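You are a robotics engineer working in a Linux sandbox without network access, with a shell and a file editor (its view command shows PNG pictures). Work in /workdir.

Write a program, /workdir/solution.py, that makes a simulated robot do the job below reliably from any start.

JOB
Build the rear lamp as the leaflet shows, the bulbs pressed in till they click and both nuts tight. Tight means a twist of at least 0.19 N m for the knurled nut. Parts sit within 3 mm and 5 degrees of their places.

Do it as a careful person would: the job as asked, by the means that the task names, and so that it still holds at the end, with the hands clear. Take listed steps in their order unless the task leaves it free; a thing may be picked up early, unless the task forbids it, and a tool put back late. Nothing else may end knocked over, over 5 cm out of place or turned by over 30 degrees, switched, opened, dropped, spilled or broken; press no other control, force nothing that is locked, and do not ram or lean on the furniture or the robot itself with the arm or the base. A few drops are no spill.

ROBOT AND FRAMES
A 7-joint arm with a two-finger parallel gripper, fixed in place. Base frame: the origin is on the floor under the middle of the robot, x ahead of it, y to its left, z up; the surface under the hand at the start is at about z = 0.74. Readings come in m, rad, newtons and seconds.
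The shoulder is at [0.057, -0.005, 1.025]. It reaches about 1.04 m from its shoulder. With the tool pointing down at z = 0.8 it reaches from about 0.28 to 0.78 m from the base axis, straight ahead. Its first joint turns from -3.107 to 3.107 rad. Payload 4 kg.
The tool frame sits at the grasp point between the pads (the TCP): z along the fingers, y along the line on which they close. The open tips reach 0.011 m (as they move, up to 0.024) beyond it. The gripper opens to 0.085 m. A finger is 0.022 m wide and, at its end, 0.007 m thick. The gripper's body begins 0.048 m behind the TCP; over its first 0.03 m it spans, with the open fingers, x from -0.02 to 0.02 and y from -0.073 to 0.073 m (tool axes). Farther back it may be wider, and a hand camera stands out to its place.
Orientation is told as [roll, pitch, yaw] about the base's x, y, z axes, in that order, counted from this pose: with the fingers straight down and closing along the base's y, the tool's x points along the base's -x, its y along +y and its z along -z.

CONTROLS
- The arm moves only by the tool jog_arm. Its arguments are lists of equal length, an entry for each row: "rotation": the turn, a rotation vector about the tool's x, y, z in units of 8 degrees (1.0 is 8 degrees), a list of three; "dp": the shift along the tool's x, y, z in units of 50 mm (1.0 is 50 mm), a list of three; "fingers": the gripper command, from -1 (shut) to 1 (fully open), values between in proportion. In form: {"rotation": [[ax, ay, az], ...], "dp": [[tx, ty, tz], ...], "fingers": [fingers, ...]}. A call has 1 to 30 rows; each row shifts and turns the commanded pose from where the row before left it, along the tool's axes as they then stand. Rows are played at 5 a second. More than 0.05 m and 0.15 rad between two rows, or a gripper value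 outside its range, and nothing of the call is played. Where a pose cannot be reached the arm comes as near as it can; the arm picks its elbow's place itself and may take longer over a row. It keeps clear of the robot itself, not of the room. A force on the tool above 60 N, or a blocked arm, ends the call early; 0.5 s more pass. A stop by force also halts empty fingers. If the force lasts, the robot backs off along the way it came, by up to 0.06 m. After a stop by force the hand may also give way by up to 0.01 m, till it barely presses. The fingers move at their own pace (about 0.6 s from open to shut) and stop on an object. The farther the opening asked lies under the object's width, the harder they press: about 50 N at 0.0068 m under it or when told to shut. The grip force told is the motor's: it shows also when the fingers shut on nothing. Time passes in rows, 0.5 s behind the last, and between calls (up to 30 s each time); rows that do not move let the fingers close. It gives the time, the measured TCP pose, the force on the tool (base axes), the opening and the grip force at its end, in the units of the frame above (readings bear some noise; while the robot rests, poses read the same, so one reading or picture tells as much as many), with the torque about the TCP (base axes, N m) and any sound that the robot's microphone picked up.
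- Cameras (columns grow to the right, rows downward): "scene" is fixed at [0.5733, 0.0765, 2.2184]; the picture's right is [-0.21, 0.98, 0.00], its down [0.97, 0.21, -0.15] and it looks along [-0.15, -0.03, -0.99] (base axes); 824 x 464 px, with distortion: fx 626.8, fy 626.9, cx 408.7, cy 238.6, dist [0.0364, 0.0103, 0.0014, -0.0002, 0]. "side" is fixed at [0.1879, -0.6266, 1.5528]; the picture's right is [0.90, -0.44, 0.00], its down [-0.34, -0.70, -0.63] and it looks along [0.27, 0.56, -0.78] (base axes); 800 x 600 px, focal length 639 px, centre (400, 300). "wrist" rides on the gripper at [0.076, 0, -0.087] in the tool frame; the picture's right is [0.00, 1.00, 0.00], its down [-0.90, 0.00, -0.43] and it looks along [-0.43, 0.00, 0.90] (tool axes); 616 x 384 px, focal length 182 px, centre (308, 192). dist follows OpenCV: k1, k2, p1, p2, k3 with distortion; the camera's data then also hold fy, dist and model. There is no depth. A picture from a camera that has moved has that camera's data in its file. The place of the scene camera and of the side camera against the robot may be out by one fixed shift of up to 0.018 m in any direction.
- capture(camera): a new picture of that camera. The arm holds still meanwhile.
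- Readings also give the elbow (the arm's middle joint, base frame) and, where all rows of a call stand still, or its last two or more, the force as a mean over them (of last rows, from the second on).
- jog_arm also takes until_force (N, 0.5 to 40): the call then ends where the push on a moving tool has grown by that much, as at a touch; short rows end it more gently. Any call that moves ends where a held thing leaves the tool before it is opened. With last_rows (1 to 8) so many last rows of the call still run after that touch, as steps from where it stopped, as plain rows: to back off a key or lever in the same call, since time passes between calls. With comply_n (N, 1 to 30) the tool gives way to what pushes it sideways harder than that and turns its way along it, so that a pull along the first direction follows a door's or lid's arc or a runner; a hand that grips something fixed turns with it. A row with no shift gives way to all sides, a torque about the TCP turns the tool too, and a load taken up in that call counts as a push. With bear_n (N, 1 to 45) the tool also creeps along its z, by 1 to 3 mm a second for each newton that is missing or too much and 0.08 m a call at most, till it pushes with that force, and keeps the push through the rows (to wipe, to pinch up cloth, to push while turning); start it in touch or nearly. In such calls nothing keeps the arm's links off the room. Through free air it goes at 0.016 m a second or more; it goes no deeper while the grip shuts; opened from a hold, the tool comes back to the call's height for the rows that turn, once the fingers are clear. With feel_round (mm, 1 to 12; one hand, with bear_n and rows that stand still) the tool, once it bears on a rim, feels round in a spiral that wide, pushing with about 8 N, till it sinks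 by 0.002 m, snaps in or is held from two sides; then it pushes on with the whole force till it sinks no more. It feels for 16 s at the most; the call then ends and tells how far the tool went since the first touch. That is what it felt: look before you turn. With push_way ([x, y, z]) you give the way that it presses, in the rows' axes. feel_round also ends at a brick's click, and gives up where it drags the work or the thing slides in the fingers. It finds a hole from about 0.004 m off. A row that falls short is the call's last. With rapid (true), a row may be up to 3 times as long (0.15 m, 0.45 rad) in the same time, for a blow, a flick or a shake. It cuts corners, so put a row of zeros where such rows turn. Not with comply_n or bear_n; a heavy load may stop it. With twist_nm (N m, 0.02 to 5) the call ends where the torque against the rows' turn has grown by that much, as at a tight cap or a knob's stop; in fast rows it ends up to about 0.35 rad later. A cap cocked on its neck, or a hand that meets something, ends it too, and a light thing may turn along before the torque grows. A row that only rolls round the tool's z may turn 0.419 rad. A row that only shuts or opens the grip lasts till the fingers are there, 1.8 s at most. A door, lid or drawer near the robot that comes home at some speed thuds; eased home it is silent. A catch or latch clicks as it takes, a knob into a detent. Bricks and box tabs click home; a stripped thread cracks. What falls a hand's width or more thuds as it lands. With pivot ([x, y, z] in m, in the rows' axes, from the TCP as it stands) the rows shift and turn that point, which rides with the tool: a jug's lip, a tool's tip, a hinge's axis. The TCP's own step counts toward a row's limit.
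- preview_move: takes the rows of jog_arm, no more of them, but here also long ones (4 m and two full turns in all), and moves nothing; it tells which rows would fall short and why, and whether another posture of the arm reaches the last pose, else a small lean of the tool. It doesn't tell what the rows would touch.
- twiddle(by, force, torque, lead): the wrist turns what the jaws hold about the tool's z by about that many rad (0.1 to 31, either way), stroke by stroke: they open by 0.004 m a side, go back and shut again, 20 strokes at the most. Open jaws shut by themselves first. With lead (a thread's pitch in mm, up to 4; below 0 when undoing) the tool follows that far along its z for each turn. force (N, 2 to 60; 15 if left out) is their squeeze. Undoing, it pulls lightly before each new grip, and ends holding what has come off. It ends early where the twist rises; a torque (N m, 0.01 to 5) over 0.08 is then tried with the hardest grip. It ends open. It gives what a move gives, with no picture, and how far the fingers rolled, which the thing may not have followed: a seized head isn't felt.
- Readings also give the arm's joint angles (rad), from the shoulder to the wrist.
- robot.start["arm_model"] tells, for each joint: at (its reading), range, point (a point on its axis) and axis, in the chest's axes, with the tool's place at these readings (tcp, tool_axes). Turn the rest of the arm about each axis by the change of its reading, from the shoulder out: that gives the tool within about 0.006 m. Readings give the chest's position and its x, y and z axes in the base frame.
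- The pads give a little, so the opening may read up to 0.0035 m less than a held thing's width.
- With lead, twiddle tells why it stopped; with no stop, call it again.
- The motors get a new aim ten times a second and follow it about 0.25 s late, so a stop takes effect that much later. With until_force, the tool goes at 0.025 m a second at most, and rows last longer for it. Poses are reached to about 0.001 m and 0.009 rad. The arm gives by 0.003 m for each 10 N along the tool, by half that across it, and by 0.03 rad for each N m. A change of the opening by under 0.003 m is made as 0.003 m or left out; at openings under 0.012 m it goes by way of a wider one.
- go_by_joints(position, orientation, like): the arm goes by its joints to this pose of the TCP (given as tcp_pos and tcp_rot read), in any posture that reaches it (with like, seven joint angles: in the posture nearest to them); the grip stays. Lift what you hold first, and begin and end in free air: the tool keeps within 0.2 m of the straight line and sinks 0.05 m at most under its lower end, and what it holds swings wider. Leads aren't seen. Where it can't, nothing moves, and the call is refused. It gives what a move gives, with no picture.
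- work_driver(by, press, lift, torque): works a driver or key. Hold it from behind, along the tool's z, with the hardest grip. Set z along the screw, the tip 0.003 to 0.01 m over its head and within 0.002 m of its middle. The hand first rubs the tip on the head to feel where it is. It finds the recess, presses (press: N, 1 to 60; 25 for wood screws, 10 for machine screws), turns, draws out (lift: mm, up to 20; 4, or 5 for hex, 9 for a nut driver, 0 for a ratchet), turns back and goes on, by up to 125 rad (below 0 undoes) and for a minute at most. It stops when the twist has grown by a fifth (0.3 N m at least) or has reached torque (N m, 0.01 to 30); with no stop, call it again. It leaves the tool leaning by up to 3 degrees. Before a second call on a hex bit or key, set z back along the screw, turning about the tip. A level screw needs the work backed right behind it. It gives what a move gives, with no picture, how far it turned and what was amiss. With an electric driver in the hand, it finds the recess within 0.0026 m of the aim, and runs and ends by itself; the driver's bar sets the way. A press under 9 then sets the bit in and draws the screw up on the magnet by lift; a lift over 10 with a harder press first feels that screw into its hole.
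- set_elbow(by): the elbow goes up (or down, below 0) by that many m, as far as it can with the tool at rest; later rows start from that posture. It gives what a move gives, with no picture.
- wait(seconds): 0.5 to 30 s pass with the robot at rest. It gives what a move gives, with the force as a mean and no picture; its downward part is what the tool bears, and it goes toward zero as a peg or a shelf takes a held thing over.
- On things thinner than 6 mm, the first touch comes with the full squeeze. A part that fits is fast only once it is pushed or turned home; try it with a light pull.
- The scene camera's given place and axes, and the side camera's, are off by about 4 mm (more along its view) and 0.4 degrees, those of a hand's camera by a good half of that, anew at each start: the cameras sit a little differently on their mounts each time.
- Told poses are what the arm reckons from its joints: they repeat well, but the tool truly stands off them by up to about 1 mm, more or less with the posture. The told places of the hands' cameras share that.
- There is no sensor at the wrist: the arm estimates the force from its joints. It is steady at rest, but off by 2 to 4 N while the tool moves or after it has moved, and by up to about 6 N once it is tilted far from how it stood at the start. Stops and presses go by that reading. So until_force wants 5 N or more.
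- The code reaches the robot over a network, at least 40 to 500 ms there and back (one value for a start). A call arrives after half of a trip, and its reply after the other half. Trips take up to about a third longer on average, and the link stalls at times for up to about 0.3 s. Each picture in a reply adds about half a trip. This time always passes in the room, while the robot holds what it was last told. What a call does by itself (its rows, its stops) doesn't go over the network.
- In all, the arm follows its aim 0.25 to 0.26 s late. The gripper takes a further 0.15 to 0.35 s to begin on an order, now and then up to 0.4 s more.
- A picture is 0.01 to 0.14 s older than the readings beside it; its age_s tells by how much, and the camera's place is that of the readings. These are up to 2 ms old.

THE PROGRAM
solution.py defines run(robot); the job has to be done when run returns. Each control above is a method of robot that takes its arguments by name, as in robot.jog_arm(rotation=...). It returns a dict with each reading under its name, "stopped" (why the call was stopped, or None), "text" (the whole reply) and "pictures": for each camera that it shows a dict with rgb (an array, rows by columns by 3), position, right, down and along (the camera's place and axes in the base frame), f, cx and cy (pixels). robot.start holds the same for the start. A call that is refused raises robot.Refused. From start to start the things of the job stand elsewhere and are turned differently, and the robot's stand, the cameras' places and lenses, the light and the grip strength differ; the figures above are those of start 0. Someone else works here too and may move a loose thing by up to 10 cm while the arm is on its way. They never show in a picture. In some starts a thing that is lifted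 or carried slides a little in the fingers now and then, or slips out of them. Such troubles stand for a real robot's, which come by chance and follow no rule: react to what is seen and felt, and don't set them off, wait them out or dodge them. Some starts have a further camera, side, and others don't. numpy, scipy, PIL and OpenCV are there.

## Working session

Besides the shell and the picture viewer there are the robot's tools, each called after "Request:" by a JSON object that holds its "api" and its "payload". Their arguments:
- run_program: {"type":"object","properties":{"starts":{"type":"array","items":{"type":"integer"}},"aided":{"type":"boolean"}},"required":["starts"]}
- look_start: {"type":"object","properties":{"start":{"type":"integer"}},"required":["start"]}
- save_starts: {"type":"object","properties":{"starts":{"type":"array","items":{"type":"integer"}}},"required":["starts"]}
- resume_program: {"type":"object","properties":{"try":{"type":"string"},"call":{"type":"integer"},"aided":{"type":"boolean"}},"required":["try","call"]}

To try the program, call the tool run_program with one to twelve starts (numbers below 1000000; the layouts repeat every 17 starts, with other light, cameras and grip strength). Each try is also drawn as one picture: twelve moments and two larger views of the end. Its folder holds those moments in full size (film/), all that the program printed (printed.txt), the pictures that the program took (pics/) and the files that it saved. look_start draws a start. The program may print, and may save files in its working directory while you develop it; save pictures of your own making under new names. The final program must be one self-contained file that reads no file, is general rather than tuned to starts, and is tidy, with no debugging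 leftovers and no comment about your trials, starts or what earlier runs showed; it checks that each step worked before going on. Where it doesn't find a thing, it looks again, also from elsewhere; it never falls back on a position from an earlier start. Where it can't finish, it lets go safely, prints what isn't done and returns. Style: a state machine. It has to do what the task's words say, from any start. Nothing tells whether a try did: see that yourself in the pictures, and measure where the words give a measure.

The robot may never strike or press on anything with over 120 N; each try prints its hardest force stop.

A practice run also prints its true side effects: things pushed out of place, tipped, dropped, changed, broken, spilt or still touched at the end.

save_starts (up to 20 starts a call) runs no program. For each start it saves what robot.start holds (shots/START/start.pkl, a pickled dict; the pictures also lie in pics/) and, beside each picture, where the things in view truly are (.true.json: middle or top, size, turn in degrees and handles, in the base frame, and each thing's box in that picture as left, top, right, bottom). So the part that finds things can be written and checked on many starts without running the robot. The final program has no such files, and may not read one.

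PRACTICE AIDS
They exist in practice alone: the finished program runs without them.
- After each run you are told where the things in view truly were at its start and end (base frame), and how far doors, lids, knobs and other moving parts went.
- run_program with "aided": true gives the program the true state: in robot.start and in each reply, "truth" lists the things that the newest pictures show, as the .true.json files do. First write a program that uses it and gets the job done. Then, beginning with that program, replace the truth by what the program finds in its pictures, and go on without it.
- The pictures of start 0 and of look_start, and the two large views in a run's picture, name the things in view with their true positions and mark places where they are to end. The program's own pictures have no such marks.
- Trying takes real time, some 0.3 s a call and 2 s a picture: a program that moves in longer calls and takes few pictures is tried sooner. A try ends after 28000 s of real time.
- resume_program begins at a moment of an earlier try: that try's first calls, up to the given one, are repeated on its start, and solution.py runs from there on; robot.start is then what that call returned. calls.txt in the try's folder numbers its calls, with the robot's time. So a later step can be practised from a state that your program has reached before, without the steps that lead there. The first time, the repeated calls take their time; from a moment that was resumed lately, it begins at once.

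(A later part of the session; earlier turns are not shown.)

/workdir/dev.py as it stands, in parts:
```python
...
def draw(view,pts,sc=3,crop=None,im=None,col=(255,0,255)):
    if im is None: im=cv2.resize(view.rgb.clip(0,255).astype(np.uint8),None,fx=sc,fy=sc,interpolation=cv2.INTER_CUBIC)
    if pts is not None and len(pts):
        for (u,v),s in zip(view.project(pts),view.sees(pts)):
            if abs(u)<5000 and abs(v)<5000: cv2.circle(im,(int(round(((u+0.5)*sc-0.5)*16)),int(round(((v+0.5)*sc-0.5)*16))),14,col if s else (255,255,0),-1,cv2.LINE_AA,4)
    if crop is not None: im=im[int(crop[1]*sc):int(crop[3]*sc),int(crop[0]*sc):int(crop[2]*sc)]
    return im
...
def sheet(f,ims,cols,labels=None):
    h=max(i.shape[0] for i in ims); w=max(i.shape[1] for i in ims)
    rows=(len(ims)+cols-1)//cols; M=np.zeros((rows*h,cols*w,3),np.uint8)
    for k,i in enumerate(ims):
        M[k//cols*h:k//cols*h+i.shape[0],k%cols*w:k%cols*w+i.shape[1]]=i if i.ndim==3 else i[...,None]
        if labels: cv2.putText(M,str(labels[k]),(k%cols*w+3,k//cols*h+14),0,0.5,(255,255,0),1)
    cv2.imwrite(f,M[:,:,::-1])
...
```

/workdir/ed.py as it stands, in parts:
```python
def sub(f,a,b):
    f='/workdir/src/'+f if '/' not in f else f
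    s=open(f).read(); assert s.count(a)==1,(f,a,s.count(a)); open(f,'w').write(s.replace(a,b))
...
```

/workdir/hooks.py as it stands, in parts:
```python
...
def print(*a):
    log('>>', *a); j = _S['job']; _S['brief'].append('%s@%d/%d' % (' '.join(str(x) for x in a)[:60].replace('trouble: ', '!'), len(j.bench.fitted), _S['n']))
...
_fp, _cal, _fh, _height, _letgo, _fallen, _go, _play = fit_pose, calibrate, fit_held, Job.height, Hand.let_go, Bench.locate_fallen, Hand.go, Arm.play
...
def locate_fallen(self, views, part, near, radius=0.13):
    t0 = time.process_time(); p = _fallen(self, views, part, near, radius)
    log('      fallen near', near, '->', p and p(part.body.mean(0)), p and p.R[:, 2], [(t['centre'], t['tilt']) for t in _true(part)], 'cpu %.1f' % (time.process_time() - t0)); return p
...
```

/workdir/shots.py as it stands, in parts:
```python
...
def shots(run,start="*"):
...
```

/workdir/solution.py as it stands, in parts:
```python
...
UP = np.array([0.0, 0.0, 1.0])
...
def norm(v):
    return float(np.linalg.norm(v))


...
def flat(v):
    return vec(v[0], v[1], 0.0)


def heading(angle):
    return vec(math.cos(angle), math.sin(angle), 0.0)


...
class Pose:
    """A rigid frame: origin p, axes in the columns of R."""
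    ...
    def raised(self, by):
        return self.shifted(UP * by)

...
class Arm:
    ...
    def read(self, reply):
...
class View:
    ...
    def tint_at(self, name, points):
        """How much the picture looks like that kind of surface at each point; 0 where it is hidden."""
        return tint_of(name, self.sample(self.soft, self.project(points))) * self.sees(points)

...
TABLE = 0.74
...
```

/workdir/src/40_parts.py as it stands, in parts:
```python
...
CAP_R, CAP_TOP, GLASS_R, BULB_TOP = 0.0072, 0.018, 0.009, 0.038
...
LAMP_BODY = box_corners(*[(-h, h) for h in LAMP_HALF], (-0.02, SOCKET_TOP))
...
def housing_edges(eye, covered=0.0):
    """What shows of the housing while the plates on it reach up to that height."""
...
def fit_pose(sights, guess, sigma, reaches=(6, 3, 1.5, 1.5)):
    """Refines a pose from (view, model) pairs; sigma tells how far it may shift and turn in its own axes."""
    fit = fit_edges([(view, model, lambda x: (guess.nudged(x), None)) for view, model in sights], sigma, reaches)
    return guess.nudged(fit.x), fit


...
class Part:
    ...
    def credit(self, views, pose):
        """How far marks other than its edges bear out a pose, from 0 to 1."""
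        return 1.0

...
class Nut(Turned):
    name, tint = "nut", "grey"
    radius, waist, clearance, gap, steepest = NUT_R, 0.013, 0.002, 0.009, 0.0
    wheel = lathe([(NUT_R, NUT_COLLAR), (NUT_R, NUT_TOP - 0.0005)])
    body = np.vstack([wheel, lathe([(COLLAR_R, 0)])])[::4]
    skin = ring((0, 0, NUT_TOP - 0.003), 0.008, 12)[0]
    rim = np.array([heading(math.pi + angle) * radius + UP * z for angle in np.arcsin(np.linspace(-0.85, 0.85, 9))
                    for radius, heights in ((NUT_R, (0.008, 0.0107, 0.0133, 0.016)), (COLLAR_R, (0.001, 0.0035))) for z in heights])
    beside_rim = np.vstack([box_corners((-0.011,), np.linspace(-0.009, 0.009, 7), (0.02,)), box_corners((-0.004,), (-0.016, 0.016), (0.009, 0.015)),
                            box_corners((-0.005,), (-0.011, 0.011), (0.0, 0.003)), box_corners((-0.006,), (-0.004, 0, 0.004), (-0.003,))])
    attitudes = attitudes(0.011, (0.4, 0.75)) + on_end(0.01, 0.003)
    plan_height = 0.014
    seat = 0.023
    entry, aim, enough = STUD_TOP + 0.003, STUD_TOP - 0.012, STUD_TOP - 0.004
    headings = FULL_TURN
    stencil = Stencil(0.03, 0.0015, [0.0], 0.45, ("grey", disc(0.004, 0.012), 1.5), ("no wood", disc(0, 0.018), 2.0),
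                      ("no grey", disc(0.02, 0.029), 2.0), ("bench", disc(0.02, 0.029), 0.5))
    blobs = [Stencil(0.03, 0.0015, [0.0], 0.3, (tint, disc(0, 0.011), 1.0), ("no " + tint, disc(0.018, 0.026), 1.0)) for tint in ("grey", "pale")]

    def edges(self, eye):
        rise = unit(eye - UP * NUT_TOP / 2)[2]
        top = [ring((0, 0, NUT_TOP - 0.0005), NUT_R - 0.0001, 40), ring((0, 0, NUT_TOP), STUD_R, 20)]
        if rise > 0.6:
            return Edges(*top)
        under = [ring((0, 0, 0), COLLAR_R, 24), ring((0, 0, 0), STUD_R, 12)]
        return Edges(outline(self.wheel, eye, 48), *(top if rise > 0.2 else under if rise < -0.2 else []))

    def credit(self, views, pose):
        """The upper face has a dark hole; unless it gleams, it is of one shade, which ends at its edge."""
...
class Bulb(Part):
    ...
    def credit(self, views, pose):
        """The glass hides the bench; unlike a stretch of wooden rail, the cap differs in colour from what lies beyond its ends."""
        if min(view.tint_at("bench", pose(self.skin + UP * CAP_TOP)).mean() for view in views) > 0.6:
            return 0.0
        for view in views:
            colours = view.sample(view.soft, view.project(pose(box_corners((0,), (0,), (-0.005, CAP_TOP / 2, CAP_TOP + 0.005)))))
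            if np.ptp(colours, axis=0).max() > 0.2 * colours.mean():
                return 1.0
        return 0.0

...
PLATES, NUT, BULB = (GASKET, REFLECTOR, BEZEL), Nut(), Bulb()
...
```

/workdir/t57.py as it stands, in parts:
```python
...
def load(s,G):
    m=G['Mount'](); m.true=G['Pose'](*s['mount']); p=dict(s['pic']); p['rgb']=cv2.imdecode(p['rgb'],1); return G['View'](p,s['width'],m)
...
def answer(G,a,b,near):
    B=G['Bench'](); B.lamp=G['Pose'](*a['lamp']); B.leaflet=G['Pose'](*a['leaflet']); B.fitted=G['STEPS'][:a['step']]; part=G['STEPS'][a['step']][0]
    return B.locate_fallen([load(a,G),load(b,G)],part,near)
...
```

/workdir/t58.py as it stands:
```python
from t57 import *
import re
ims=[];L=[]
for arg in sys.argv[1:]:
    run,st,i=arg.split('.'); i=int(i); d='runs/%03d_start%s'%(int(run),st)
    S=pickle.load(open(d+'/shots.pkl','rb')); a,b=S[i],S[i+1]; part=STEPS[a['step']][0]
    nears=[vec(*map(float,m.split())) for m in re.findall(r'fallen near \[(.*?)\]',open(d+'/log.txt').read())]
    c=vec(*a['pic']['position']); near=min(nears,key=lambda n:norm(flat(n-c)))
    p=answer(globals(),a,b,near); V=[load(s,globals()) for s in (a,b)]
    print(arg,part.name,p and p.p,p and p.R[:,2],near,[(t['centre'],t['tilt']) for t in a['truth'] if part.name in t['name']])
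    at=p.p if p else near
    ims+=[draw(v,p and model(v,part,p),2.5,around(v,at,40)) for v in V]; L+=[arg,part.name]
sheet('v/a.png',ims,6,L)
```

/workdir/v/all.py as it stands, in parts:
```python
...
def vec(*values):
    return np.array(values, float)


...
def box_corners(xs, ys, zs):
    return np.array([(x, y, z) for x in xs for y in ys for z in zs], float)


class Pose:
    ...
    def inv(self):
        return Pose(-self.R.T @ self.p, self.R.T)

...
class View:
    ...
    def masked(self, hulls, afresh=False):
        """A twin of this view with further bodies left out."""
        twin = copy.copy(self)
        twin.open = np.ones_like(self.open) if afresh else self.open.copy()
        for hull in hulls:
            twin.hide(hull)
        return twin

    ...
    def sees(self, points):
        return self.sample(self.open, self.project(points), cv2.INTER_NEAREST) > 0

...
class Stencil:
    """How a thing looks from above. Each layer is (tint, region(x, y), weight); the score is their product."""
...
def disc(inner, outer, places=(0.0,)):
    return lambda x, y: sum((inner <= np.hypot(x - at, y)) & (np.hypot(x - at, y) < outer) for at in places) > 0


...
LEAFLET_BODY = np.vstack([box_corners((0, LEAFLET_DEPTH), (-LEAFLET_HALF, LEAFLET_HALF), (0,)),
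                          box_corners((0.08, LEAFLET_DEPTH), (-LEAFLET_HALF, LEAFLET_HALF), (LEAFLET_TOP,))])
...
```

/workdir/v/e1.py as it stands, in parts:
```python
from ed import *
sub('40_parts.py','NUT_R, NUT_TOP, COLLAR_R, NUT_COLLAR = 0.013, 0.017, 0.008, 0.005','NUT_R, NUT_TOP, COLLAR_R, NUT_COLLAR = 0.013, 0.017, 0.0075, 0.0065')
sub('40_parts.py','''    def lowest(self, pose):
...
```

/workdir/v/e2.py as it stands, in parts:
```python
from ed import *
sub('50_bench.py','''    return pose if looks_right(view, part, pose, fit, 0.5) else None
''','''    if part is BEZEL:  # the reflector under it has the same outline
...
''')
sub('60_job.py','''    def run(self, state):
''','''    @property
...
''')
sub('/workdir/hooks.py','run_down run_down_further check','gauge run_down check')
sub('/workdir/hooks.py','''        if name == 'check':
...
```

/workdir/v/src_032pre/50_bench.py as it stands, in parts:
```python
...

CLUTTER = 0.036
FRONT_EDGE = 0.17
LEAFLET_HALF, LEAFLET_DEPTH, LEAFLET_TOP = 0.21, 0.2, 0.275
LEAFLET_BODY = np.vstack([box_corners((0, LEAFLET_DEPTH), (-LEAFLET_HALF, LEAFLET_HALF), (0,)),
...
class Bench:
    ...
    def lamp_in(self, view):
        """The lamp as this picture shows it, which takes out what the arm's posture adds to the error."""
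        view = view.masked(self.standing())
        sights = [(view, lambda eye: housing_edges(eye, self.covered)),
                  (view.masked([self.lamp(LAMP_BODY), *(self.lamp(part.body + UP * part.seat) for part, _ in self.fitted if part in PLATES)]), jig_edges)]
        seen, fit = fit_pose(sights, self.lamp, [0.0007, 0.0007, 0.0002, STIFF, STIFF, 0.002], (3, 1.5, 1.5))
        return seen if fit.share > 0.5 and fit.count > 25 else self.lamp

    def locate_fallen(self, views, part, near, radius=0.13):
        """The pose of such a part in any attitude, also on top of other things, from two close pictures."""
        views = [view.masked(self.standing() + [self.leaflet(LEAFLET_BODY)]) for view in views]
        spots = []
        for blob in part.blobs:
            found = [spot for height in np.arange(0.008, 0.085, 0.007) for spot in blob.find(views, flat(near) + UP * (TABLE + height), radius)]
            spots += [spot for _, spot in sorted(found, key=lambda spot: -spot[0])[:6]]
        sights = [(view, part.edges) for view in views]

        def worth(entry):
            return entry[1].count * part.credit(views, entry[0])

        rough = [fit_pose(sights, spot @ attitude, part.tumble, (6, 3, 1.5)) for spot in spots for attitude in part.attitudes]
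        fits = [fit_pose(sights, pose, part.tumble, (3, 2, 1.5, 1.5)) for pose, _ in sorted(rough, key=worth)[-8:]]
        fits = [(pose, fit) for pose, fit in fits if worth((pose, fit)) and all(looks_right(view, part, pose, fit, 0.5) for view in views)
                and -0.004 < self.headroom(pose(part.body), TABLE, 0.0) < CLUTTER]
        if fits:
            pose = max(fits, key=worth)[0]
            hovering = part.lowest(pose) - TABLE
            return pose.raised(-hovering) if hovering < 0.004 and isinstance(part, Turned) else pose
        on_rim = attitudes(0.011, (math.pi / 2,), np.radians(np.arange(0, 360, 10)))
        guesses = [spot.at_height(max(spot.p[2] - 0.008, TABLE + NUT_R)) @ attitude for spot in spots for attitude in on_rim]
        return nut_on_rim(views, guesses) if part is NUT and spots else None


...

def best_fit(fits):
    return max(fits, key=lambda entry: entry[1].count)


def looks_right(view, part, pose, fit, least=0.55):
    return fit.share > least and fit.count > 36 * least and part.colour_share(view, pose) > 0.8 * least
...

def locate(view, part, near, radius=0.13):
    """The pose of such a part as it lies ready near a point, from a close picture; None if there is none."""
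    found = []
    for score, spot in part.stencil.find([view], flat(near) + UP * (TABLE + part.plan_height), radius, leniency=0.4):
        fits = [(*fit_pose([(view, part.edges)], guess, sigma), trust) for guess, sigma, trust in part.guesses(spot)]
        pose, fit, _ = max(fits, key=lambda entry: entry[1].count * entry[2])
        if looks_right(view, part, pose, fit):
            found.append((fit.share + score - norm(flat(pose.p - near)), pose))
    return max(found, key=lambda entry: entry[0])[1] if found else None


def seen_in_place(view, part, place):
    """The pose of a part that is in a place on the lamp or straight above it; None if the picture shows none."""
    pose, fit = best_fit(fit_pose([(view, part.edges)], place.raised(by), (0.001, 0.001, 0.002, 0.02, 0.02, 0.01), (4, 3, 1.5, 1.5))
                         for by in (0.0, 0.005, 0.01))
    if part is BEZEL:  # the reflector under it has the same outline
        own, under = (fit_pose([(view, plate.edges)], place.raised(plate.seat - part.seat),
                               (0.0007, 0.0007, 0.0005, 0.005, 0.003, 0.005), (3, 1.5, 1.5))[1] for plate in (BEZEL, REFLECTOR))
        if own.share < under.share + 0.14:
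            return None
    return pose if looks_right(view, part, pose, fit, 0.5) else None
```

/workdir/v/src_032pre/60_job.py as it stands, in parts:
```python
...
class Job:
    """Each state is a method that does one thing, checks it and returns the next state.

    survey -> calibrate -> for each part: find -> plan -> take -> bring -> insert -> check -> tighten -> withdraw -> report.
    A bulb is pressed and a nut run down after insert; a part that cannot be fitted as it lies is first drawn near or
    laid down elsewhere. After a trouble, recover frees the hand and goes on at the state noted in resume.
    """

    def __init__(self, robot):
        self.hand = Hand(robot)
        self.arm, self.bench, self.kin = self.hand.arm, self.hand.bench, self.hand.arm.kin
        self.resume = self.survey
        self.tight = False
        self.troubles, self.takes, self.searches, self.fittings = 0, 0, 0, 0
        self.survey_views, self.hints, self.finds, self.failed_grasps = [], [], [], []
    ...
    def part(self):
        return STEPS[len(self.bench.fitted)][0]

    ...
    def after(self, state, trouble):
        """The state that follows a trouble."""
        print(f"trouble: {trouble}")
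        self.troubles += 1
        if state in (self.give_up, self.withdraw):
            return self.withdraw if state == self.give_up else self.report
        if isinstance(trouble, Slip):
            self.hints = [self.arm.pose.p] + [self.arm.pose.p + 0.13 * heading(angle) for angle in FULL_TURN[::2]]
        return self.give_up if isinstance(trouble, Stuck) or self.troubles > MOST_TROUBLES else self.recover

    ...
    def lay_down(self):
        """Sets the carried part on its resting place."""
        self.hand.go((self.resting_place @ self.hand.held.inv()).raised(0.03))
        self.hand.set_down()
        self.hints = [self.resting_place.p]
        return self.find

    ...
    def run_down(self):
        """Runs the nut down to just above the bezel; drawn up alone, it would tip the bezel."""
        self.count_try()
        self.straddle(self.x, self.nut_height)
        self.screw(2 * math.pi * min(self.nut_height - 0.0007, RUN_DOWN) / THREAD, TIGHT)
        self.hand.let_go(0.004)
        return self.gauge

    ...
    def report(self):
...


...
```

```bash
cd /workdir && python3 t58.py 31.95.77 31.95.124 31.95.137 31.95.143 31.95.155 29.80.107
```

```text
31.95.77 bulb [0.4286 0.6264 0.7505] [0.0128 0.9976 0.0683] [0.4108 0.749  0.7718] [([0.475, 0.225, 0.752], 109), ([0.54, 0.412, 0.791], 0), ([0.54, 0.35, 0.791], 0)]
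31.95.124 bezel [0.4933 0.7847 0.7547] [-0.0025  0.0137  0.9999] [0.4279 0.6766 0.7459] [([0.555, 0.782, 0.757], 0)]
31.95.137 nut [0.4423 0.1775 0.7416] [-0.1969 -0.0968  0.9756] [0.4226 0.225  0.74  ] [([0.439, 0.178, 0.748], 0), ([0.366, 0.266, 0.748], 0)]
31.95.143 nut [0.4424 0.1776 0.7417] [-0.2133 -0.0889  0.9729] [0.4195 0.2213 0.7534] []
31.95.155 nut [0.3217 0.2341 0.757 ] [-0.0283 -0.0269 -0.9992] [0.4226 0.225  0.74  ] []
29.80.107 bulb [ 0.6088 -0.2564  0.7467] [0.1394 0.8415 0.5219] [ 0.6111 -0.1994  0.7718] [([0.49, 0.062, 0.791], 0), ([0.611, -0.24, 0.749], 85), ([0.49, 0.0, 0.791], 0)]
```

View /workdir/v/a.png

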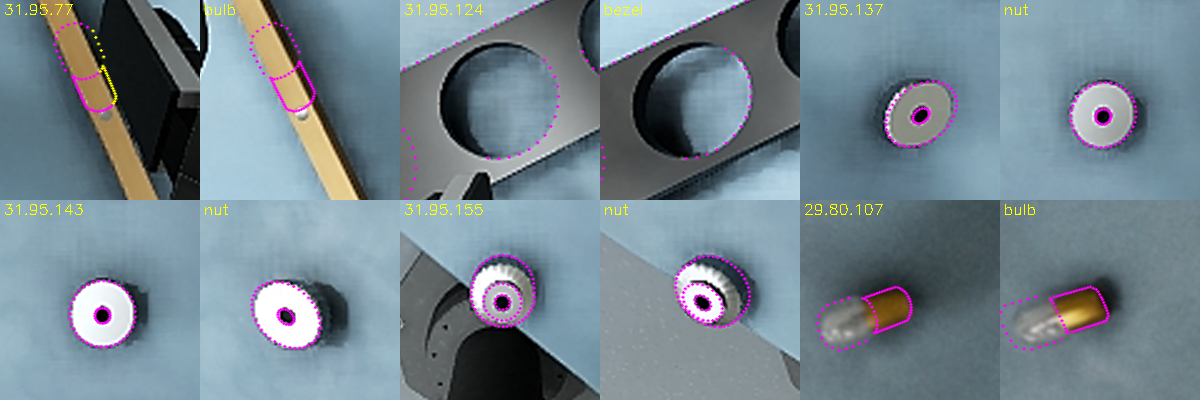

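```bash
cd /workdir && python3 - <<'E'
from ed import *
sub('40_parts.py','''        """The glass hides the bench; unlike a stretch of wooden rail, the cap differs in colour from what lies beyond its ends."""
        if min(view.tint_at("bench", pose(self.skin + UP * CAP_TOP)).mean() for view in views) > 0.6:
''','''        """The glass looks grey; unlike a stretch of wooden rail, the cap differs in colour from what lies beyond its ends."""
        if max(view.tint_at("grey", pose(self.skin + UP * CAP_TOP)).mean() for view in views) < 0.4:
''')
sub('50_bench.py','''def best_fit(fits):
    return max(fits, key=lambda entry: entry[1].count)


''','')
sub('50_bench.py','''    pose, fit = best_fit(fit_pose([(view, part.edges)], place.raised(by), (0.001, 0.001, 0.002, 0.02, 0.02, 0.01), (4, 3, 1.5, 1.5))
                         for by in (0.0, 0.005, 0.01))
''','''    fits = [fit_pose([(view, part.edges)], place.raised(by), (0.001, 0.001, 0.002, 0.02, 0.02, 0.01), (4, 3, 1.5, 1.5))
            for by in (0.0, 0.005, 0.01)]
    pose, fit = max(fits, key=lambda entry: entry[1].count)
''')
sub('50_bench.py','def locate_fallen(self, views, part, near, radius=0.13):','def locate_fallen(self, views, part, near):')
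sub('50_bench.py','flat(near) + UP * (TABLE + height), radius)]','flat(near) + UP * (TABLE + height), NEAR)]')
sub('50_bench.py','def locate(view, part, near, radius=0.13):','def locate(view, part, near, radius=NEAR):')
sub('50_bench.py','CLUTTER = 0.036\n','CLUTTER = 0.036\nNEAR = 0.13\n')
sub('60_job.py','self.arm.pose.p + 0.13 * heading(angle)','self.arm.pose.p + NEAR * heading(angle)')
sub('60_job.py','''    survey -> calibrate -> for each part: find -> plan -> take -> bring -> insert -> check -> tighten -> withdraw -> report.
    A bulb is pressed and a nut run down after insert; a part that cannot be fitted as it lies is first drawn near or
    laid down elsewhere. After a trouble, recover frees the hand and goes on at the state noted in resume.
''','''    survey -> calibrate -> (for each part: find -> plan -> take -> bring -> insert -> check) -> tighten -> withdraw -> report.
    In place of check, a bulb goes through press, and a nut through gauge and run_down. A part that cannot be fitted as it
    lies first goes through draw_near or lay_down. After a trouble, recover frees the hand and goes on at the state in resume.
''')
s=open('hooks.py').read()
s=s.replace('def locate_fallen(self, views, part, near, radius=0.13):','def locate_fallen(self, views, part, near):').replace('_fallen(self, views, part, near, radius)','_fallen(self, views, part, near)')
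open('hooks.py','w').write(s)
E
cat > t62.py <<'E'
# bulb credit on all true finds
from shots import *
import t57
def one(d):
    S=pickle.load(open(d+'/shots.pkl','rb')); out=[]
    for i,a in enumerate(S):
        if a['tag']!='take wrist' or a['step'] not in(2,3,4) or not a['truth'] or S[i-1]['tag']=='take wrist': continue
        P=Pose(*a['pose']); c=P((0,0,0.019))
        T=[t for t in a['truth'] if 'bulb' in t['name'] and norm(c-t['centre'])<0.005]
        if not T: continue
        k=max(j for j in range(i) if S[j]['tag']=='find wrist')
        V=[t57.load(S[j],globals()) for j in (k-1,k) if S[j]['tag']=='find wrist']
        out.append((round(float(max(v.tint_at('grey',P(BULB.skin+UP*CAP_TOP)).mean() for v in V)),2),BULB.credit(V,P),d[5:],k))
    return out
if __name__=='__main__':
    from multiprocessing import Pool
    R=sum(Pool(2).map(one,sorted(glob.glob('runs/02[6789]_*')+glob.glob('runs/031_*')),1),[])
    print(len(R),sorted(R)[:6],sum(r[1] for r in R))
E
python3 t62.py; python3 t58.py 31.95.77 31.95.78; ./build.sh; python3 -m pyflakes solution.py; python3 -m vulture solution.py 2>&1 | head; awk '{ if (length($0)>140) print FILENAME": "FNR": "length($0) }' src/*.py
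```

```text
209 [(0.68, 1.0, '029_start77', 52), (0.72, 1.0, '031_start94', 54), (0.74, 1.0, '028_start52', 67), (0.74, 1.0, '028_start52', 87), (0.79, 1.0, '029_start74', 51), (0.81, 1.0, '028_start60', 36)] 209.0
31.95.77 bulb None None [0.4108 0.749  0.7718] [([0.475, 0.225, 0.752], 109), ([0.54, 0.412, 0.791], 0), ([0.54, 0.35, 0.791], 0)]
31.95.78 bulb [0.4286 0.6267 0.7503] [0.0261 0.991  0.1316] [0.4279 0.6766 0.7459] [([0.475, 0.225, 0.752], 109), ([0.54, 0.412, 0.791], 0), ([0.54, 0.35, 0.791], 0)]
python3.13: No module named vulture
src/40_parts.py: 309: 148
src/40_parts.py: 318: 146
src/50_bench.py: 114: 154
src/50_bench.py: 123: 142
python3.13: No module named pyflakes
```

```bash
cd /workdir && sed -i 's/round(float(max(v.tint_at/round(float(min(v.tint_at/' t62.py && python3 t62.py && python3 - <<'E'
from t57 import *
S=pickle.load(open('runs/031_start95/shots.pkl','rb')); a,b=S[78],S[79]
p=answer(globals(),a,b,vec(0.4279,0.6766,0.7459)); V=[load(s,globals()) for s in (a,b)]
print([v.tint_at('grey',p(BULB.skin+UP*CAP_TOP)).round(1) for v in V])
E
```

```text
209 [(0.38, 1.0, '028_start52', 67), (0.56, 1.0, '031_start94', 54), (0.64, 1.0, '029_start77', 52), (0.67, 1.0, '029_start69', 57), (0.7, 1.0, '031_start95', 40), (0.74, 1.0, '028_start52', 87)] 209.0
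[array([0., 0., 0., 0., 0., 0., 0., 0., 0., 0., 0., 0.], dtype=float32), array([0.5, 0.7, 0.8, 0.2, 0.3, 0.4, 0.5, 0.6, 0.8, 0.2, 0.4, 0.4], dtype=float32)]
```

```bash
cd /workdir && python3 - <<'E'
from ed import *
sub('40_parts.py','''        if max(view.tint_at("grey", pose(self.skin + UP * CAP_TOP)).mean() for view in views) < 0.4:''','''        if np.mean([view.tint_at("grey", pose(self.skin + UP * CAP_TOP)) for view in views]) < 0.35:''')
sub('40_parts.py','''    beside_rim = np.vstack([box_corners((-0.011,), np.linspace(-0.009, 0.009, 7), (0.02,)), box_corners((-0.004,), (-0.016, 0.016), (0.009, 0.015)),
                            box_corners((-0.005,), (-0.011, 0.011), (0.0, 0.003)), box_corners((-0.006,), (-0.004, 0, 0.004), (-0.003,))])
''','''    beside_rim = np.vstack([box_corners((-0.011,), np.linspace(-0.009, 0.009, 7), (0.02,)),
                            box_corners((-0.004,), (-0.016, 0.016), (0.009, 0.015)),
                            box_corners((-0.005,), (-0.011, 0.011), (0.0, 0.003)),
                            box_corners((-0.006,), (-0.004, 0, 0.004), (-0.003,))])
''')
sub('40_parts.py','''    blobs = [Stencil(0.03, 0.0015, [0.0], 0.3, (tint, disc(0, 0.011), 1.0), ("no " + tint, disc(0.018, 0.026), 1.0)) for tint in ("grey", "pale")]
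''','''    blobs = [Stencil(0.03, 0.0015, [0.0], 0.3, (tint, disc(0, 0.011), 1.0), ("no " + tint, disc(0.018, 0.026), 1.0))
             for tint in ("grey", "pale")]
''')
sub('50_bench.py','''        sights = [(view, lambda eye: housing_edges(eye, self.covered)),
                  (view.masked([self.lamp(LAMP_BODY), *(self.lamp(part.body + UP * part.seat) for part, _ in self.fitted if part in PLATES)]), jig_edges)]
''','''        plates = [self.lamp(part.body + UP * part.seat) for part, _ in self.fitted if part in PLATES]
        sights = [(view, lambda eye: housing_edges(eye, self.covered)), (view.masked([self.lamp(LAMP_BODY), *plates]), jig_edges)]
''')
E
python3 t58.py 31.95.78; python3 t62.py; ./build.sh hooks.py drops2.py; cp -r src v/src_032
```

```text
31.95.78 bulb None None [0.4279 0.6766 0.7459] [([0.475, 0.225, 0.752], 109), ([0.54, 0.412, 0.791], 0), ([0.54, 0.35, 0.791], 0)]
209 [(0.38, 1.0, '028_start52', 67), (0.56, 1.0, '031_start94', 54), (0.64, 1.0, '029_start77', 52), (0.67, 1.0, '029_start69', 57), (0.7, 1.0, '031_start95', 40), (0.74, 1.0, '028_start52', 87)] 209.0
```

Request:
{"api": "run_program", "payload": {"starts": [90,95,97,98,99,100,101,102,103,104,105,106], "aided": true}}

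```text
start 90: the program ran to its end; ended at 1565 s after 690 calls; force stops 0; side effects: none; picture: runs/032_start90/film.png
truly, at the start (base frame, m): lamp gasket middle [0.234, 0.634, 0.756], turned 42.0 degrees; lamp reflector middle [0.184, 0.707, 0.762], turned 45.0 degrees; amber lens middle [0.435, 0.261, 0.756], turned -30.0 degrees; red lens middle [0.823, 0.328, 0.756], turned -78.0 degrees; white lens middle [0.441, 0.604, 0.756], turned -10.0 degrees; lamp bezel middle [0.105, 0.808, 0.756], turned 50.0 degrees; lamp bulb middle [0.496, 0.293, 0.749], turned 8.0 degrees; lamp bulb middle [0.631, 0.449, 0.749], turned -133.0 degrees; lamp bulb middle [0.581, 0.188, 0.749], turned -15.0 degrees; knurled nut middle [0.535, 0.525, 0.748], turned -27.0 degrees; knurled nut middle [0.685, 0.284, 0.748], turned -33.0 degrees
truly, at the end (base frame, m): lamp gasket middle [0.418, 0.487, 0.774], turned 135.0 degrees; lamp reflector middle [0.418, 0.488, 0.784], turned 135.0 degrees; amber lens middle [0.373, 0.532, 0.802], turned -77.0 degrees; red lens middle [0.418, 0.488, 0.802], turned 29.0 degrees; white lens middle [0.462, 0.444, 0.802], turned 99.0 degrees; lamp bezel middle [0.418, 0.488, 0.792], turned 135.0 degrees; knurled nut middle [0.505, 0.4, 0.803], turned 18.0 degrees; knurled nut middle [0.329, 0.576, 0.803], turned 38.0 degrees
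slid@0; !the bulb is no longer where it was@3/176; DROP; !the part left the fingers@3/231; slid@6; slid@7; DROP; !the part left the fingers@9/546; the lamp is built@11/690

start 95: the program ran to its end; ended at 1631 s after 829 calls; force stops 0; side effects: none; picture: runs/032_start95/film.png
truly, at the start (base frame, m): lamp gasket middle [0.528, 0.566, 0.756], turned 8.0 degrees; lamp reflector middle [0.53, 0.67, 0.762], turned 0.0 degrees; amber lens middle [0.732, 0.091, 0.756], turned -68.0 degrees; red lens middle [0.5, -0.071, 0.756], turned 21.0 degrees; white lens middle [0.65, 0.168, 0.756], turned -82.0 degrees; lamp bezel middle [0.555, 0.782, 0.757], turned -5.0 degrees; lamp bulb middle [0.475, 0.225, 0.752], turned -166.0 degrees; lamp bulb middle [0.4, 0.057, 0.749], turned -5.0 degrees; lamp bulb middle [0.688, 0.368, 0.749], turned 166.0 degrees; knurled nut middle [0.44, 0.18, 0.748], turned -160.0 degrees; knurled nut middle [0.366, 0.266, 0.748], turned 3.0 degrees
truly, at the end (base frame, m): lamp gasket middle [0.54, 0.35, 0.774], turned 90.0 degrees; lamp reflector middle [0.54, 0.349, 0.784], turned 90.0 degrees; amber lens middle [0.54, 0.411, 0.802], turned 147.0 degrees; red lens middle [0.54, 0.349, 0.802], turned -87.0 degrees; white lens middle [0.541, 0.287, 0.802], turned 127.0 degrees; lamp bezel middle [0.541, 0.35, 0.792], turned 90.0 degrees; knurled nut middle [0.54, 0.225, 0.803], turned 138.0 degrees; knurled nut middle [0.54, 0.475, 0.803], turned -117.0 degrees
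SLIP(bring); !the part left the fingers@3/253; DROP; !the part left the fingers@4/408; slid@5; SLIP(bring); !the part left the fingers@6/516; slid@8; DROP; !the part left the fingers@9/677; the lamp is built@11/829

start 97: the program ran to its end; ended at 1562 s after 788 calls; force stops 0; side effects: none; picture: runs/032_start97/film.png
truly, at the start (base frame, m): lamp gasket middle [0.438, 0.214, 0.756], turned 2.0 degrees; lamp reflector middle [0.48, 0.32, 0.762], turned 0.0 degrees; amber lens middle [0.425, -0.446, 0.756], turned -46.0 degrees; red lens middle [0.345, -0.337, 0.756], turned 150.0 degrees; white lens middle [0.361, -0.028, 0.756], turned -77.0 degrees; lamp bezel middle [0.461, 0.417, 0.757], turned -3.0 degrees; lamp bulb middle [0.655, -0.245, 0.749], turned -133.0 degrees; lamp bulb middle [0.743, -0.329, 0.749], turned -35.0 degrees; lamp bulb middle [0.367, -0.189, 0.749], turned 43.0 degrees; knurled nut middle [0.393, 0.042, 0.748], turned -77.0 degrees; knurled nut middle [0.688, -0.404, 0.748], turned -162.0 degrees; leaflet middle [0.832, 0.051, 0.873], turned -89.0 degrees
truly, at the end (base frame, m): lamp gasket middle [0.49, 0.001, 0.774], turned 90.0 degrees; lamp reflector middle [0.491, 0.001, 0.784], turned 90.0 degrees; amber lens middle [0.491, 0.062, 0.802], turned 35.0 degrees; red lens middle [0.491, 0.0, 0.802], turned -120.0 degrees; white lens middle [0.49, -0.062, 0.802], turned -167.0 degrees; lamp bezel middle [0.491, 0.001, 0.792], turned 90.0 degrees; knurled nut middle [0.49, -0.125, 0.803], turned 54.0 degrees; knurled nut middle [0.49, 0.125, 0.803], turned 114.0 degrees
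!the part left the fingers@0/50; SLIP(recover); DROP; !the part left the fingers@1/114; slid@2; slid@8; slid@8; DROP; !the part left the fingers@10/614; !the nut is no longer where it was@10/629; !the nut is no longer where it was@10/670; the lamp is built@11/788

start 98: the program ran to its end; ended at 1430 s after 675 calls; force stops 0; side effects: none; picture: runs/032_start98/film.png
truly, at the start (base frame, m): lamp gasket middle [0.539, 0.455, 0.756], turned 1.0 degrees; lamp reflector middle [0.53, 0.57, 0.762], turned 0.0 degrees; amber lens middle [0.636, -0.171, 0.756], turned -81.0 degrees; red lens middle [0.722, -0.053, 0.756], turned -42.0 degrees; white lens middle [0.819, -0.119, 0.756], turned -148.0 degrees; lamp bezel middle [0.509, 0.681, 0.757], turned 4.0 degrees; lamp bulb middle [0.408, -0.013, 0.749], turned -129.0 degrees; lamp bulb middle [0.435, 0.239, 0.749], turned 141.0 degrees; lamp bulb middle [0.423, 0.166, 0.749], turned 8.0 degrees; knurled nut middle [0.416, -0.123, 0.748], turned -158.0 degrees; knurled nut middle [0.435, 0.096, 0.748], turned -172.0 degrees
truly, at the end (base frame, m): lamp gasket middle [0.54, 0.251, 0.774], turned -90.0 degrees; lamp reflector middle [0.541, 0.251, 0.784], turned 90.0 degrees; amber lens middle [0.541, 0.312, 0.802], turned 159.0 degrees; red lens middle [0.541, 0.251, 0.802], turned -163.0 degrees; white lens middle [0.541, 0.189, 0.802], turned -27.0 degrees; lamp bezel middle [0.541, 0.251, 0.792], turned 90.0 degrees; knurled nut middle [0.54, 0.125, 0.803], turned -179.0 degrees; knurled nut middle [0.54, 0.375, 0.803], turned -110.0 degrees
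slid@0; DROP; !the part left the fingers@2/158; slid@2; slid@3; !the white lens is no longer where it was@7/433; unseen@7; slid@8; DROP; !the part left the fingers@9/538; the lamp is built@11/675

start 99: the program ran to its end; ended at 1461 s after 679 calls; force stops 0; side effects: none; picture: runs/032_start99/film.png
truly, at the start (base frame, m): lamp gasket middle [0.498, 0.214, 0.756], turned -5.0 degrees; lamp reflector middle [0.48, 0.32, 0.762], turned 0.0 degrees; amber lens middle [0.655, -0.263, 0.756], turned 37.0 degrees; red lens middle [0.561, -0.427, 0.756], turned -95.0 degrees; white lens middle [0.622, 0.092, 0.756], turned 4.0 degrees; lamp bezel middle [0.492, 0.438, 0.757], turned 4.0 degrees; lamp bulb middle [0.374, -0.3, 0.749], turned 125.0 degrees; lamp bulb middle [0.329, -0.37, 0.749], turned 73.0 degrees; lamp bulb middle [0.707, -0.397, 0.749], turned 51.0 degrees; knurled nut middle [0.623, -0.075, 0.748], turned -5.0 degrees; knurled nut middle [0.352, -0.462, 0.748], turned -61.0 degrees
truly, at the end (base frame, m): lamp gasket middle [0.49, 0.001, 0.774], turned 90.0 degrees; lamp reflector middle [0.49, 0.0, 0.784], turned 90.0 degrees; amber lens middle [0.49, 0.062, 0.802], turned -78.0 degrees; red lens middle [0.49, 0.0, 0.802], turned 178.0 degrees; white lens middle [0.491, -0.062, 0.802], turned 34.0 degrees; lamp bezel middle [0.491, 0.0, 0.792], turned -90.0 degrees; knurled nut middle [0.49, -0.125, 0.803], turned 162.0 degrees; knurled nut middle [0.49, 0.125, 0.803], turned 8.0 degrees
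DROP; !the part left the fingers@2/126; DROP; !the part left the fingers@9/489; the lamp is built@11/679

start 100: the program ran to its end; ended at 1346 s after 985 calls; force stops 0; side effects: none; picture: runs/032_start100/film.png
truly, at the start (base frame, m): lamp gasket middle [0.202, 0.588, 0.756], turned 37.0 degrees; lamp reflector middle [0.148, 0.672, 0.762], turned 45.0 degrees; amber lens middle [0.471, 0.514, 0.756], turned -70.0 degrees; red lens middle [0.379, 0.284, 0.756], turned 131.0 degrees; white lens middle [0.791, 0.167, 0.756], turned 75.0 degrees; lamp bezel middle [0.09, 0.746, 0.757], turned 43.0 degrees; lamp bulb middle [0.59, 0.292, 0.749], turned -101.0 degrees; lamp bulb middle [0.542, 0.488, 0.749], turned 142.0 degrees; lamp bulb middle [0.707, 0.339, 0.749], turned 85.0 degrees; knurled nut middle [0.341, 0.387, 0.748], turned -169.0 degrees; knurled nut middle [0.438, 0.119, 0.748], turned -98.0 degrees
truly, at the end (base frame, m): lamp gasket middle [0.382, 0.452, 0.774], turned 135.0 degrees; lamp reflector middle [0.382, 0.453, 0.784], turned 135.0 degrees; amber lens middle [0.496, 0.588, 0.756], turned 86.0 degrees; red lens middle [0.379, 0.284, 0.756], turned 131.0 degrees; white lens middle [0.791, 0.167, 0.756], turned 75.0 degrees; lamp bezel middle [0.09, 0.746, 0.757], turned 43.0 degrees; lamp bulb middle [0.382, 0.453, 0.791], turned -174.0 degrees; lamp bulb middle [0.338, 0.497, 0.791], turned -171.0 degrees; lamp bulb middle [0.426, 0.409, 0.791], turned -174.0 degrees; knurled nut middle [0.341, 0.387, 0.748], turned -169.0 degrees; knurled nut middle [0.438, 0.119, 0.748], turned -98.0 degrees
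DROP; !the part left the fingers@5/332; !the amber lens is not in sight@5/495; !the amber lens is not in sight@5/658; !the amber lens is not in sight@5/820; !the amber lens is not in sight@5/982; not done: fit the amber lens, fit the red lens, fit the whit@5/985

start 101: the program ran to its end; ended at 1650 s after 754 calls; force stops 0; side effects: none; picture: runs/032_start101/film.png
truly, at the start (base frame, m): lamp gasket middle [0.315, 0.581, 0.756], turned 47.0 degrees; lamp reflector middle [0.254, 0.636, 0.762], turned 45.0 degrees; amber lens middle [0.401, 0.302, 0.756], turned 5.0 degrees; red lens middle [0.681, 0.398, 0.756], turned 44.0 degrees; white lens middle [0.621, 0.49, 0.756], turned 131.0 degrees; lamp bezel middle [0.165, 0.697, 0.757], turned 46.0 degrees; lamp bulb middle [0.488, 0.185, 0.749], turned -116.0 degrees; lamp bulb middle [0.767, 0.062, 0.749], turned -102.0 degrees; lamp bulb middle [0.738, 0.241, 0.749], turned -17.0 degrees; knurled nut middle [0.658, 0.105, 0.748], turned -104.0 degrees; knurled nut middle [0.319, 0.348, 0.748], turned 119.0 degrees
truly, at the end (base frame, m): lamp gasket middle [0.489, 0.417, 0.774], turned 135.0 degrees; lamp reflector middle [0.488, 0.418, 0.784], turned 135.0 degrees; amber lens middle [0.444, 0.461, 0.802], turned -75.0 degrees; red lens middle [0.488, 0.418, 0.802], turned -30.0 degrees; white lens middle [0.532, 0.374, 0.802], turned 57.0 degrees; lamp bezel middle [0.488, 0.417, 0.792], turned -45.0 degrees; knurled nut middle [0.399, 0.506, 0.803], turned -131.0 degrees; knurled nut middle [0.576, 0.329, 0.803], turned -42.0 degrees
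slid@1; slid@1; slid@2; SLIP(take); !the part left the fingers@4/306; SLIP(take); !the part left the fingers@4/326; slid@4; DROP; !the part left the fingers@5/423; slid@7; slid@8; DROP; !the part left the fingers@9/582; the lamp is built@11/754

start 102: the program ran to its end; ended at 1655 s after 696 calls; force stops 0; side effects: none; picture: runs/032_start102/film.png
truly, at the start (base frame, m): lamp gasket middle [0.5, 0.255, 0.756], turned -2.0 degrees; lamp reflector middle [0.499, 0.361, 0.762], turned 9.0 degrees; amber lens middle [0.347, -0.193, 0.756], turned 124.0 degrees; red lens middle [0.375, -0.397, 0.756], turned 115.0 degrees; white lens middle [0.578, -0.36, 0.756], turned -82.0 degrees; lamp bezel middle [0.503, 0.481, 0.757], turned 1.0 degrees; lamp bulb middle [0.613, 0.122, 0.749], turned -168.0 degrees; lamp bulb middle [0.313, -0.045, 0.749], turned 82.0 degrees; lamp bulb middle [0.412, -0.112, 0.749], turned 144.0 degrees; knurled nut middle [0.616, -0.14, 0.748], turned -62.0 degrees; knurled nut middle [0.594, -0.25, 0.748], turned -117.0 degrees
truly, at the end (base frame, m): lamp gasket middle [0.49, 0.05, 0.774], turned -90.0 degrees; lamp reflector middle [0.49, 0.05, 0.784], turned 90.0 degrees; amber lens middle [0.49, 0.112, 0.802], turned -86.0 degrees; red lens middle [0.49, 0.05, 0.802], turned -155.0 degrees; white lens middle [0.49, -0.012, 0.802], turned 9.0 degrees; lamp bezel middle [0.49, 0.05, 0.792], turned 90.0 degrees; knurled nut middle [0.49, 0.175, 0.803], turned -120.0 degrees; knurled nut middle [0.49, -0.075, 0.803], turned 130.0 degrees
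slid@7; DROP; !the part left the fingers@8/428; DROP; !the part left the fingers@9/494; !the nut is no longer where it was@10/587; the lamp is built@11/696

start 103: the program ran to its end; ended at 1760 s after 1135 calls; force stops 0; side effects: none; picture: runs/032_start103/film.png
truly, at the start (base frame, m): lamp gasket middle [0.283, 0.537, 0.756], turned 45.0 degrees; lamp reflector middle [0.262, 0.614, 0.762], turned -131.0 degrees; amber lens middle [0.572, 0.486, 0.756], turned 129.0 degrees; red lens middle [0.813, 0.231, 0.756], turned 56.0 degrees; white lens middle [0.504, 0.535, 0.756], turned -2.0 degrees; lamp bezel middle [0.133, 0.673, 0.757], turned 43.0 degrees; lamp bulb middle [0.554, 0.177, 0.749], turned 78.0 degrees; lamp bulb middle [0.655, 0.343, 0.749], turned 10.0 degrees; lamp bulb middle [0.838, 0.391, 0.749], turned -71.0 degrees; knurled nut middle [0.637, 0.266, 0.748], turned -32.0 degrees; knurled nut middle [0.41, 0.252, 0.748], turned -33.0 degrees
truly, at the end (base frame, m): lamp gasket middle [0.453, 0.382, 0.774], turned 135.0 degrees; lamp reflector middle [0.452, 0.383, 0.784], turned 135.0 degrees; amber lens middle [0.409, 0.428, 0.802], turned -96.0 degrees; red lens middle [0.453, 0.383, 0.802], turned 11.0 degrees; white lens middle [0.51, 0.64, 0.756], turned -4.0 degrees; lamp bezel middle [0.133, 0.673, 0.757], turned 43.0 degrees; lamp bulb middle [0.496, 0.338, 0.791], turned -75.0 degrees; knurled nut middle [0.637, 0.266, 0.748], turned -32.0 degrees; knurled nut middle [0.41, 0.252, 0.748], turned -33.0 degrees
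slid@3; slid@4; DROP; !the part left the fingers@7/417; !the white lens is not in sight@7/594; !the white lens is not in sight@7/771; !the white lens is not in sight@7/950; !the white lens is not in sight@7/1132; not done: fit the white lens, fit the bezel, fit the nut, fi@7/1135

start 104: the program ran to its end; ended at 1432 s after 688 calls; force stops 0; side effects: none; picture: runs/032_start104/film.png
truly, at the start (base frame, m): lamp gasket middle [0.311, 0.617, 0.756], turned 47.0 degrees; lamp reflector middle [0.219, 0.672, 0.762], turned 45.0 degrees; amber lens middle [0.755, 0.345, 0.756], turned -59.0 degrees; red lens middle [0.629, 0.49, 0.756], turned -91.0 degrees; white lens middle [0.322, 0.418, 0.756], turned 150.0 degrees; lamp bezel middle [0.144, 0.74, 0.757], turned 36.0 degrees; lamp bulb middle [0.46, 0.209, 0.749], turned 90.0 degrees; lamp bulb middle [0.577, 0.212, 0.749], turned 168.0 degrees; lamp bulb middle [0.435, 0.333, 0.749], turned -132.0 degrees; knurled nut middle [0.561, 0.136, 0.748], turned 143.0 degrees; knurled nut middle [0.635, 0.154, 0.748], turned 165.0 degrees
truly, at the end (base frame, m): lamp gasket middle [0.453, 0.454, 0.774], turned 135.0 degrees; lamp reflector middle [0.451, 0.453, 0.784], turned 135.0 degrees; amber lens middle [0.407, 0.497, 0.802], turned 79.0 degrees; red lens middle [0.451, 0.453, 0.802], turned 15.0 degrees; white lens middle [0.495, 0.409, 0.802], turned -70.0 degrees; lamp bezel middle [0.452, 0.453, 0.792], turned 135.0 degrees; knurled nut middle [0.364, 0.541, 0.803], turned -62.0 degrees; knurled nut middle [0.541, 0.364, 0.803], turned -74.0 degrees
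slid@1; !the bulb is no longer where it was@4/234; DROP; !the part left the fingers@4/287; unseen@7; DROP; !the part left the fingers@10/565; the lamp is built@11/688

start 105: the program ran to its end; ended at 1583 s after 680 calls; force stops 0; side effects: none; picture: runs/032_start105/film.png
truly, at the start (base frame, m): lamp gasket middle [0.256, 0.565, 0.756], turned 38.0 degrees; lamp reflector middle [0.184, 0.636, 0.762], turned 45.0 degrees; amber lens middle [0.454, 0.555, 0.756], turned -44.0 degrees; red lens middle [0.587, 0.309, 0.756], turned -80.0 degrees; white lens middle [0.689, 0.39, 0.756], turned 139.0 degrees; lamp bezel middle [0.117, 0.685, 0.757], turned 46.0 degrees; lamp bulb middle [0.434, 0.262, 0.749], turned -131.0 degrees; lamp bulb middle [0.491, 0.499, 0.749], turned -130.0 degrees; lamp bulb middle [0.431, 0.171, 0.749], turned 175.0 degrees; knurled nut middle [0.539, 0.152, 0.748], turned 81.0 degrees; knurled nut middle [0.52, 0.203, 0.748], turned -32.0 degrees
truly, at the end (base frame, m): lamp gasket middle [0.417, 0.417, 0.774], turned -45.0 degrees; lamp reflector middle [0.417, 0.417, 0.784], turned 135.0 degrees; amber lens middle [0.374, 0.46, 0.802], turned 93.0 degrees; red lens middle [0.417, 0.417, 0.802], turned -66.0 degrees; white lens middle [0.461, 0.373, 0.802], turned 62.0 degrees; lamp bezel middle [0.418, 0.417, 0.792], turned 135.0 degrees; knurled nut middle [0.329, 0.506, 0.803], turned -87.0 degrees; knurled nut middle [0.505, 0.329, 0.803], turned 74.0 degrees
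slid@0; slid@3; slid@4; DROP; !the part left the fingers@7/395; DROP; !the part left the fingers@10/552; the lamp is built@11/680

start 106: the program ran to its end; ended at 1440 s after 667 calls; force stops 0; side effects: none; picture: runs/032_start106/film.png
truly, at the start (base frame, m): lamp gasket middle [0.243, 0.484, 0.756], turned 52.0 degrees; lamp reflector middle [0.035, 0.672, 0.748], turned 44.0 degrees; amber lens middle [0.621, -0.02, 0.756], turned -141.0 degrees; red lens middle [0.845, 0.223, 0.756], turned 174.0 degrees; white lens middle [0.384, 0.138, 0.756], turned -79.0 degrees; lamp bezel middle [0.164, 0.552, 0.757], turned 42.0 degrees; lamp bulb middle [0.733, 0.17, 0.749], turned 155.0 degrees; lamp bulb middle [0.605, 0.279, 0.749], turned 147.0 degrees; lamp bulb middle [0.579, 0.452, 0.749], turned 111.0 degrees; knurled nut middle [0.291, 0.326, 0.748], turned 143.0 degrees; knurled nut middle [0.494, -0.027, 0.748], turned -165.0 degrees
truly, at the end (base frame, m): lamp gasket middle [0.418, 0.346, 0.774], turned -45.0 degrees; lamp reflector middle [0.417, 0.346, 0.784], turned 135.0 degrees; amber lens middle [0.374, 0.39, 0.802], turned 118.0 degrees; red lens middle [0.418, 0.346, 0.802], turned 100.0 degrees; white lens middle [0.462, 0.302, 0.802], turned -125.0 degrees; lamp bezel middle [0.418, 0.346, 0.792], turned -45.0 degrees; knurled nut middle [0.329, 0.435, 0.803], turned -142.0 degrees; knurled nut middle [0.505, 0.258, 0.803], turned 149.0 degrees
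DROP; !the part left the fingers@1/85; slid@1; slid@3; slid@4; slid@5; slid@8; DROP; !the part left the fingers@10/577; the lamp is built@11/667
```

```bash
cd /workdir && for s in 100 103; do grep -n -A8 "INJECTED" runs/032_start$s/log.txt | cut -c1-220 | head -14; grep -m2 "lamp \[" runs/032_start$s/log.txt | cut -c1-200; done; python3 - <<'E'
from shots import *
ims=[];L=[]
for st,c in ((100,vec(0.496,0.588,0.756)),(103,vec(0.51,0.64,0.756))):
    V=shots(32,st); v0=V[-1]
    print(st,'leaflet-local',v0.leaflet.inv()(c),'lamp-local',v0.lamp.inv()(c))
    W=[(norm(v.camera.p-c),i) for i,v in enumerate(V) if v.tag=='find wrist' and v.step==v0.step and v.sees(c[None])[0]]
    for _,i in sorted(W)[:1]+sorted(W)[len(W)//3:][:1]:
        v=V[i]; m=v.masked([v.leaflet(LEAFLET_BODY)])
        ims.append(draw(v,np.vstack([v.leaflet(LEAFLET_BODY),c]),1.0)); L.append(f'{st} {i}')
    v=[v for v in V if v.tag=='find scene'][-1]; ims.append(cv2.resize(draw(v,np.vstack([v.leaflet(LEAFLET_BODY),c]),1.0),(616,384))); L.append('scene')
sheet('v/a.png',ims,3,L)
E
```

```text
138:    INJECTED DROP at [0.4205 0.5021 0.8645] [ 0.007  -0.0617  0.0925]
139->> trouble: the part left the fingers
140-[recover] step 5 call 332 shot 75 t=517 p=[0.42  0.502 0.864] q=[ 1.1  0.9  0.3  1.1 -0.2  1.2  1.4]
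141-      #333 jog_arm t=523 p=[0.4205, 0.5023, 0.8024] F=[-1.3, -2.0, -0.5] T=[0.39, -0.05, -0.07] w=0.0425/1 stop='touch' heard=None 
142-[find] step 5 call 335 shot 75 t=526 p=[0.42  0.503 0.862] q=[ 1.1  0.9  0.3  1.1 -0.2  1.2  1.4]
143-      fallen near [0.4205 0.5021 0.8645] -> None None [([0.496, 0.588, 0.756], 180)] cpu 0.5
144-      fallen near [0.5505 0.5021 0.8645] -> None None [([0.496, 0.588, 0.756], 180)] cpu 0.5
145-      fallen near [0.4855 0.6147 0.8645] -> None None [([0.496, 0.588, 0.756], 180)] cpu 0.5
146-      fallen near [0.3555 0.6147 0.8645] -> None None [([0.496, 0.588, 0.756], 180)] cpu 0.5
    lamp [0.384 0.444 0.772] 2.3562 leaflet [0.5858 0.5708 0.74  ] 0.79 mount [0. 0. 0.] [0. 0. 0.]
    lamp [0.382  0.4534 0.772 ] 2.3602 leaflet [0.588  0.5808 0.74  ] 0.79 mount [-1.   2.  -0.4] [ 0.2 -3.2  1.2]
192:    INJECTED DROP at [0.4998 0.5362 0.8206] [ 0.0745 -0.142   0.0489]
193->> trouble: the part left the fingers
194-[recover] step 7 call 417 shot 97 t=624 p=[0.5   0.536 0.821] q=[ 0.7  1.1 -0.6  0.9  0.7  1.2  1.9]
195-      #418 jog_arm t=630 p=[0.4987, 0.5365, 0.7639] F=[-0.4, -1.7, 2.9] T=[-0.04, 0.07, 0.23] w=0.0425/0 stop='touch' heard=None 
196-[find] step 7 call 420 shot 97 t=633 p=[0.5   0.537 0.823] q=[ 0.7  1.1 -0.6  0.9  0.8  1.2  1.9]
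197-      fallen near [0.4998 0.5362 0.8206] -> None None [([0.51, 0.64, 0.756], 180)] cpu 4.3
198-      fallen near [0.6298 0.5362 0.8206] -> None None [([0.51, 0.64, 0.756], 180)] cpu 4.1
199-      fallen near [0.5648 0.6488 0.8206] -> [0.5091 0.64   0.7588] [-0.0282 -0.0155 -0.9995] [([0.51, 0.64, 0.756], 180)] cpu 4.0
200-      fallen near [0.5095 0.6402 0.7724] -> None None [([0.51, 0.64, 0.756], 180)] cpu 4.0
    lamp [0.452 0.388 0.772] 2.3562 leaflet [0.5638 0.6198 0.74  ] 0.72 mount [0. 0. 0.] [0. 0. 0.]
    lamp [0.4523 0.383  0.7717] 2.3576 leaflet [0.5689 0.6151 0.74  ] 0.72 mount [-0.4 -1.6 -0.5] [-3.6 -0.1  0.2]
100 leaflet-local [-0.0597  0.0704  0.016 ] lamp-local [ 0.0139 -0.1759 -0.016 ]
103 leaflet-local [-0.028   0.0575  0.016 ] lamp-local [ 0.1406 -0.2227 -0.0157]
```

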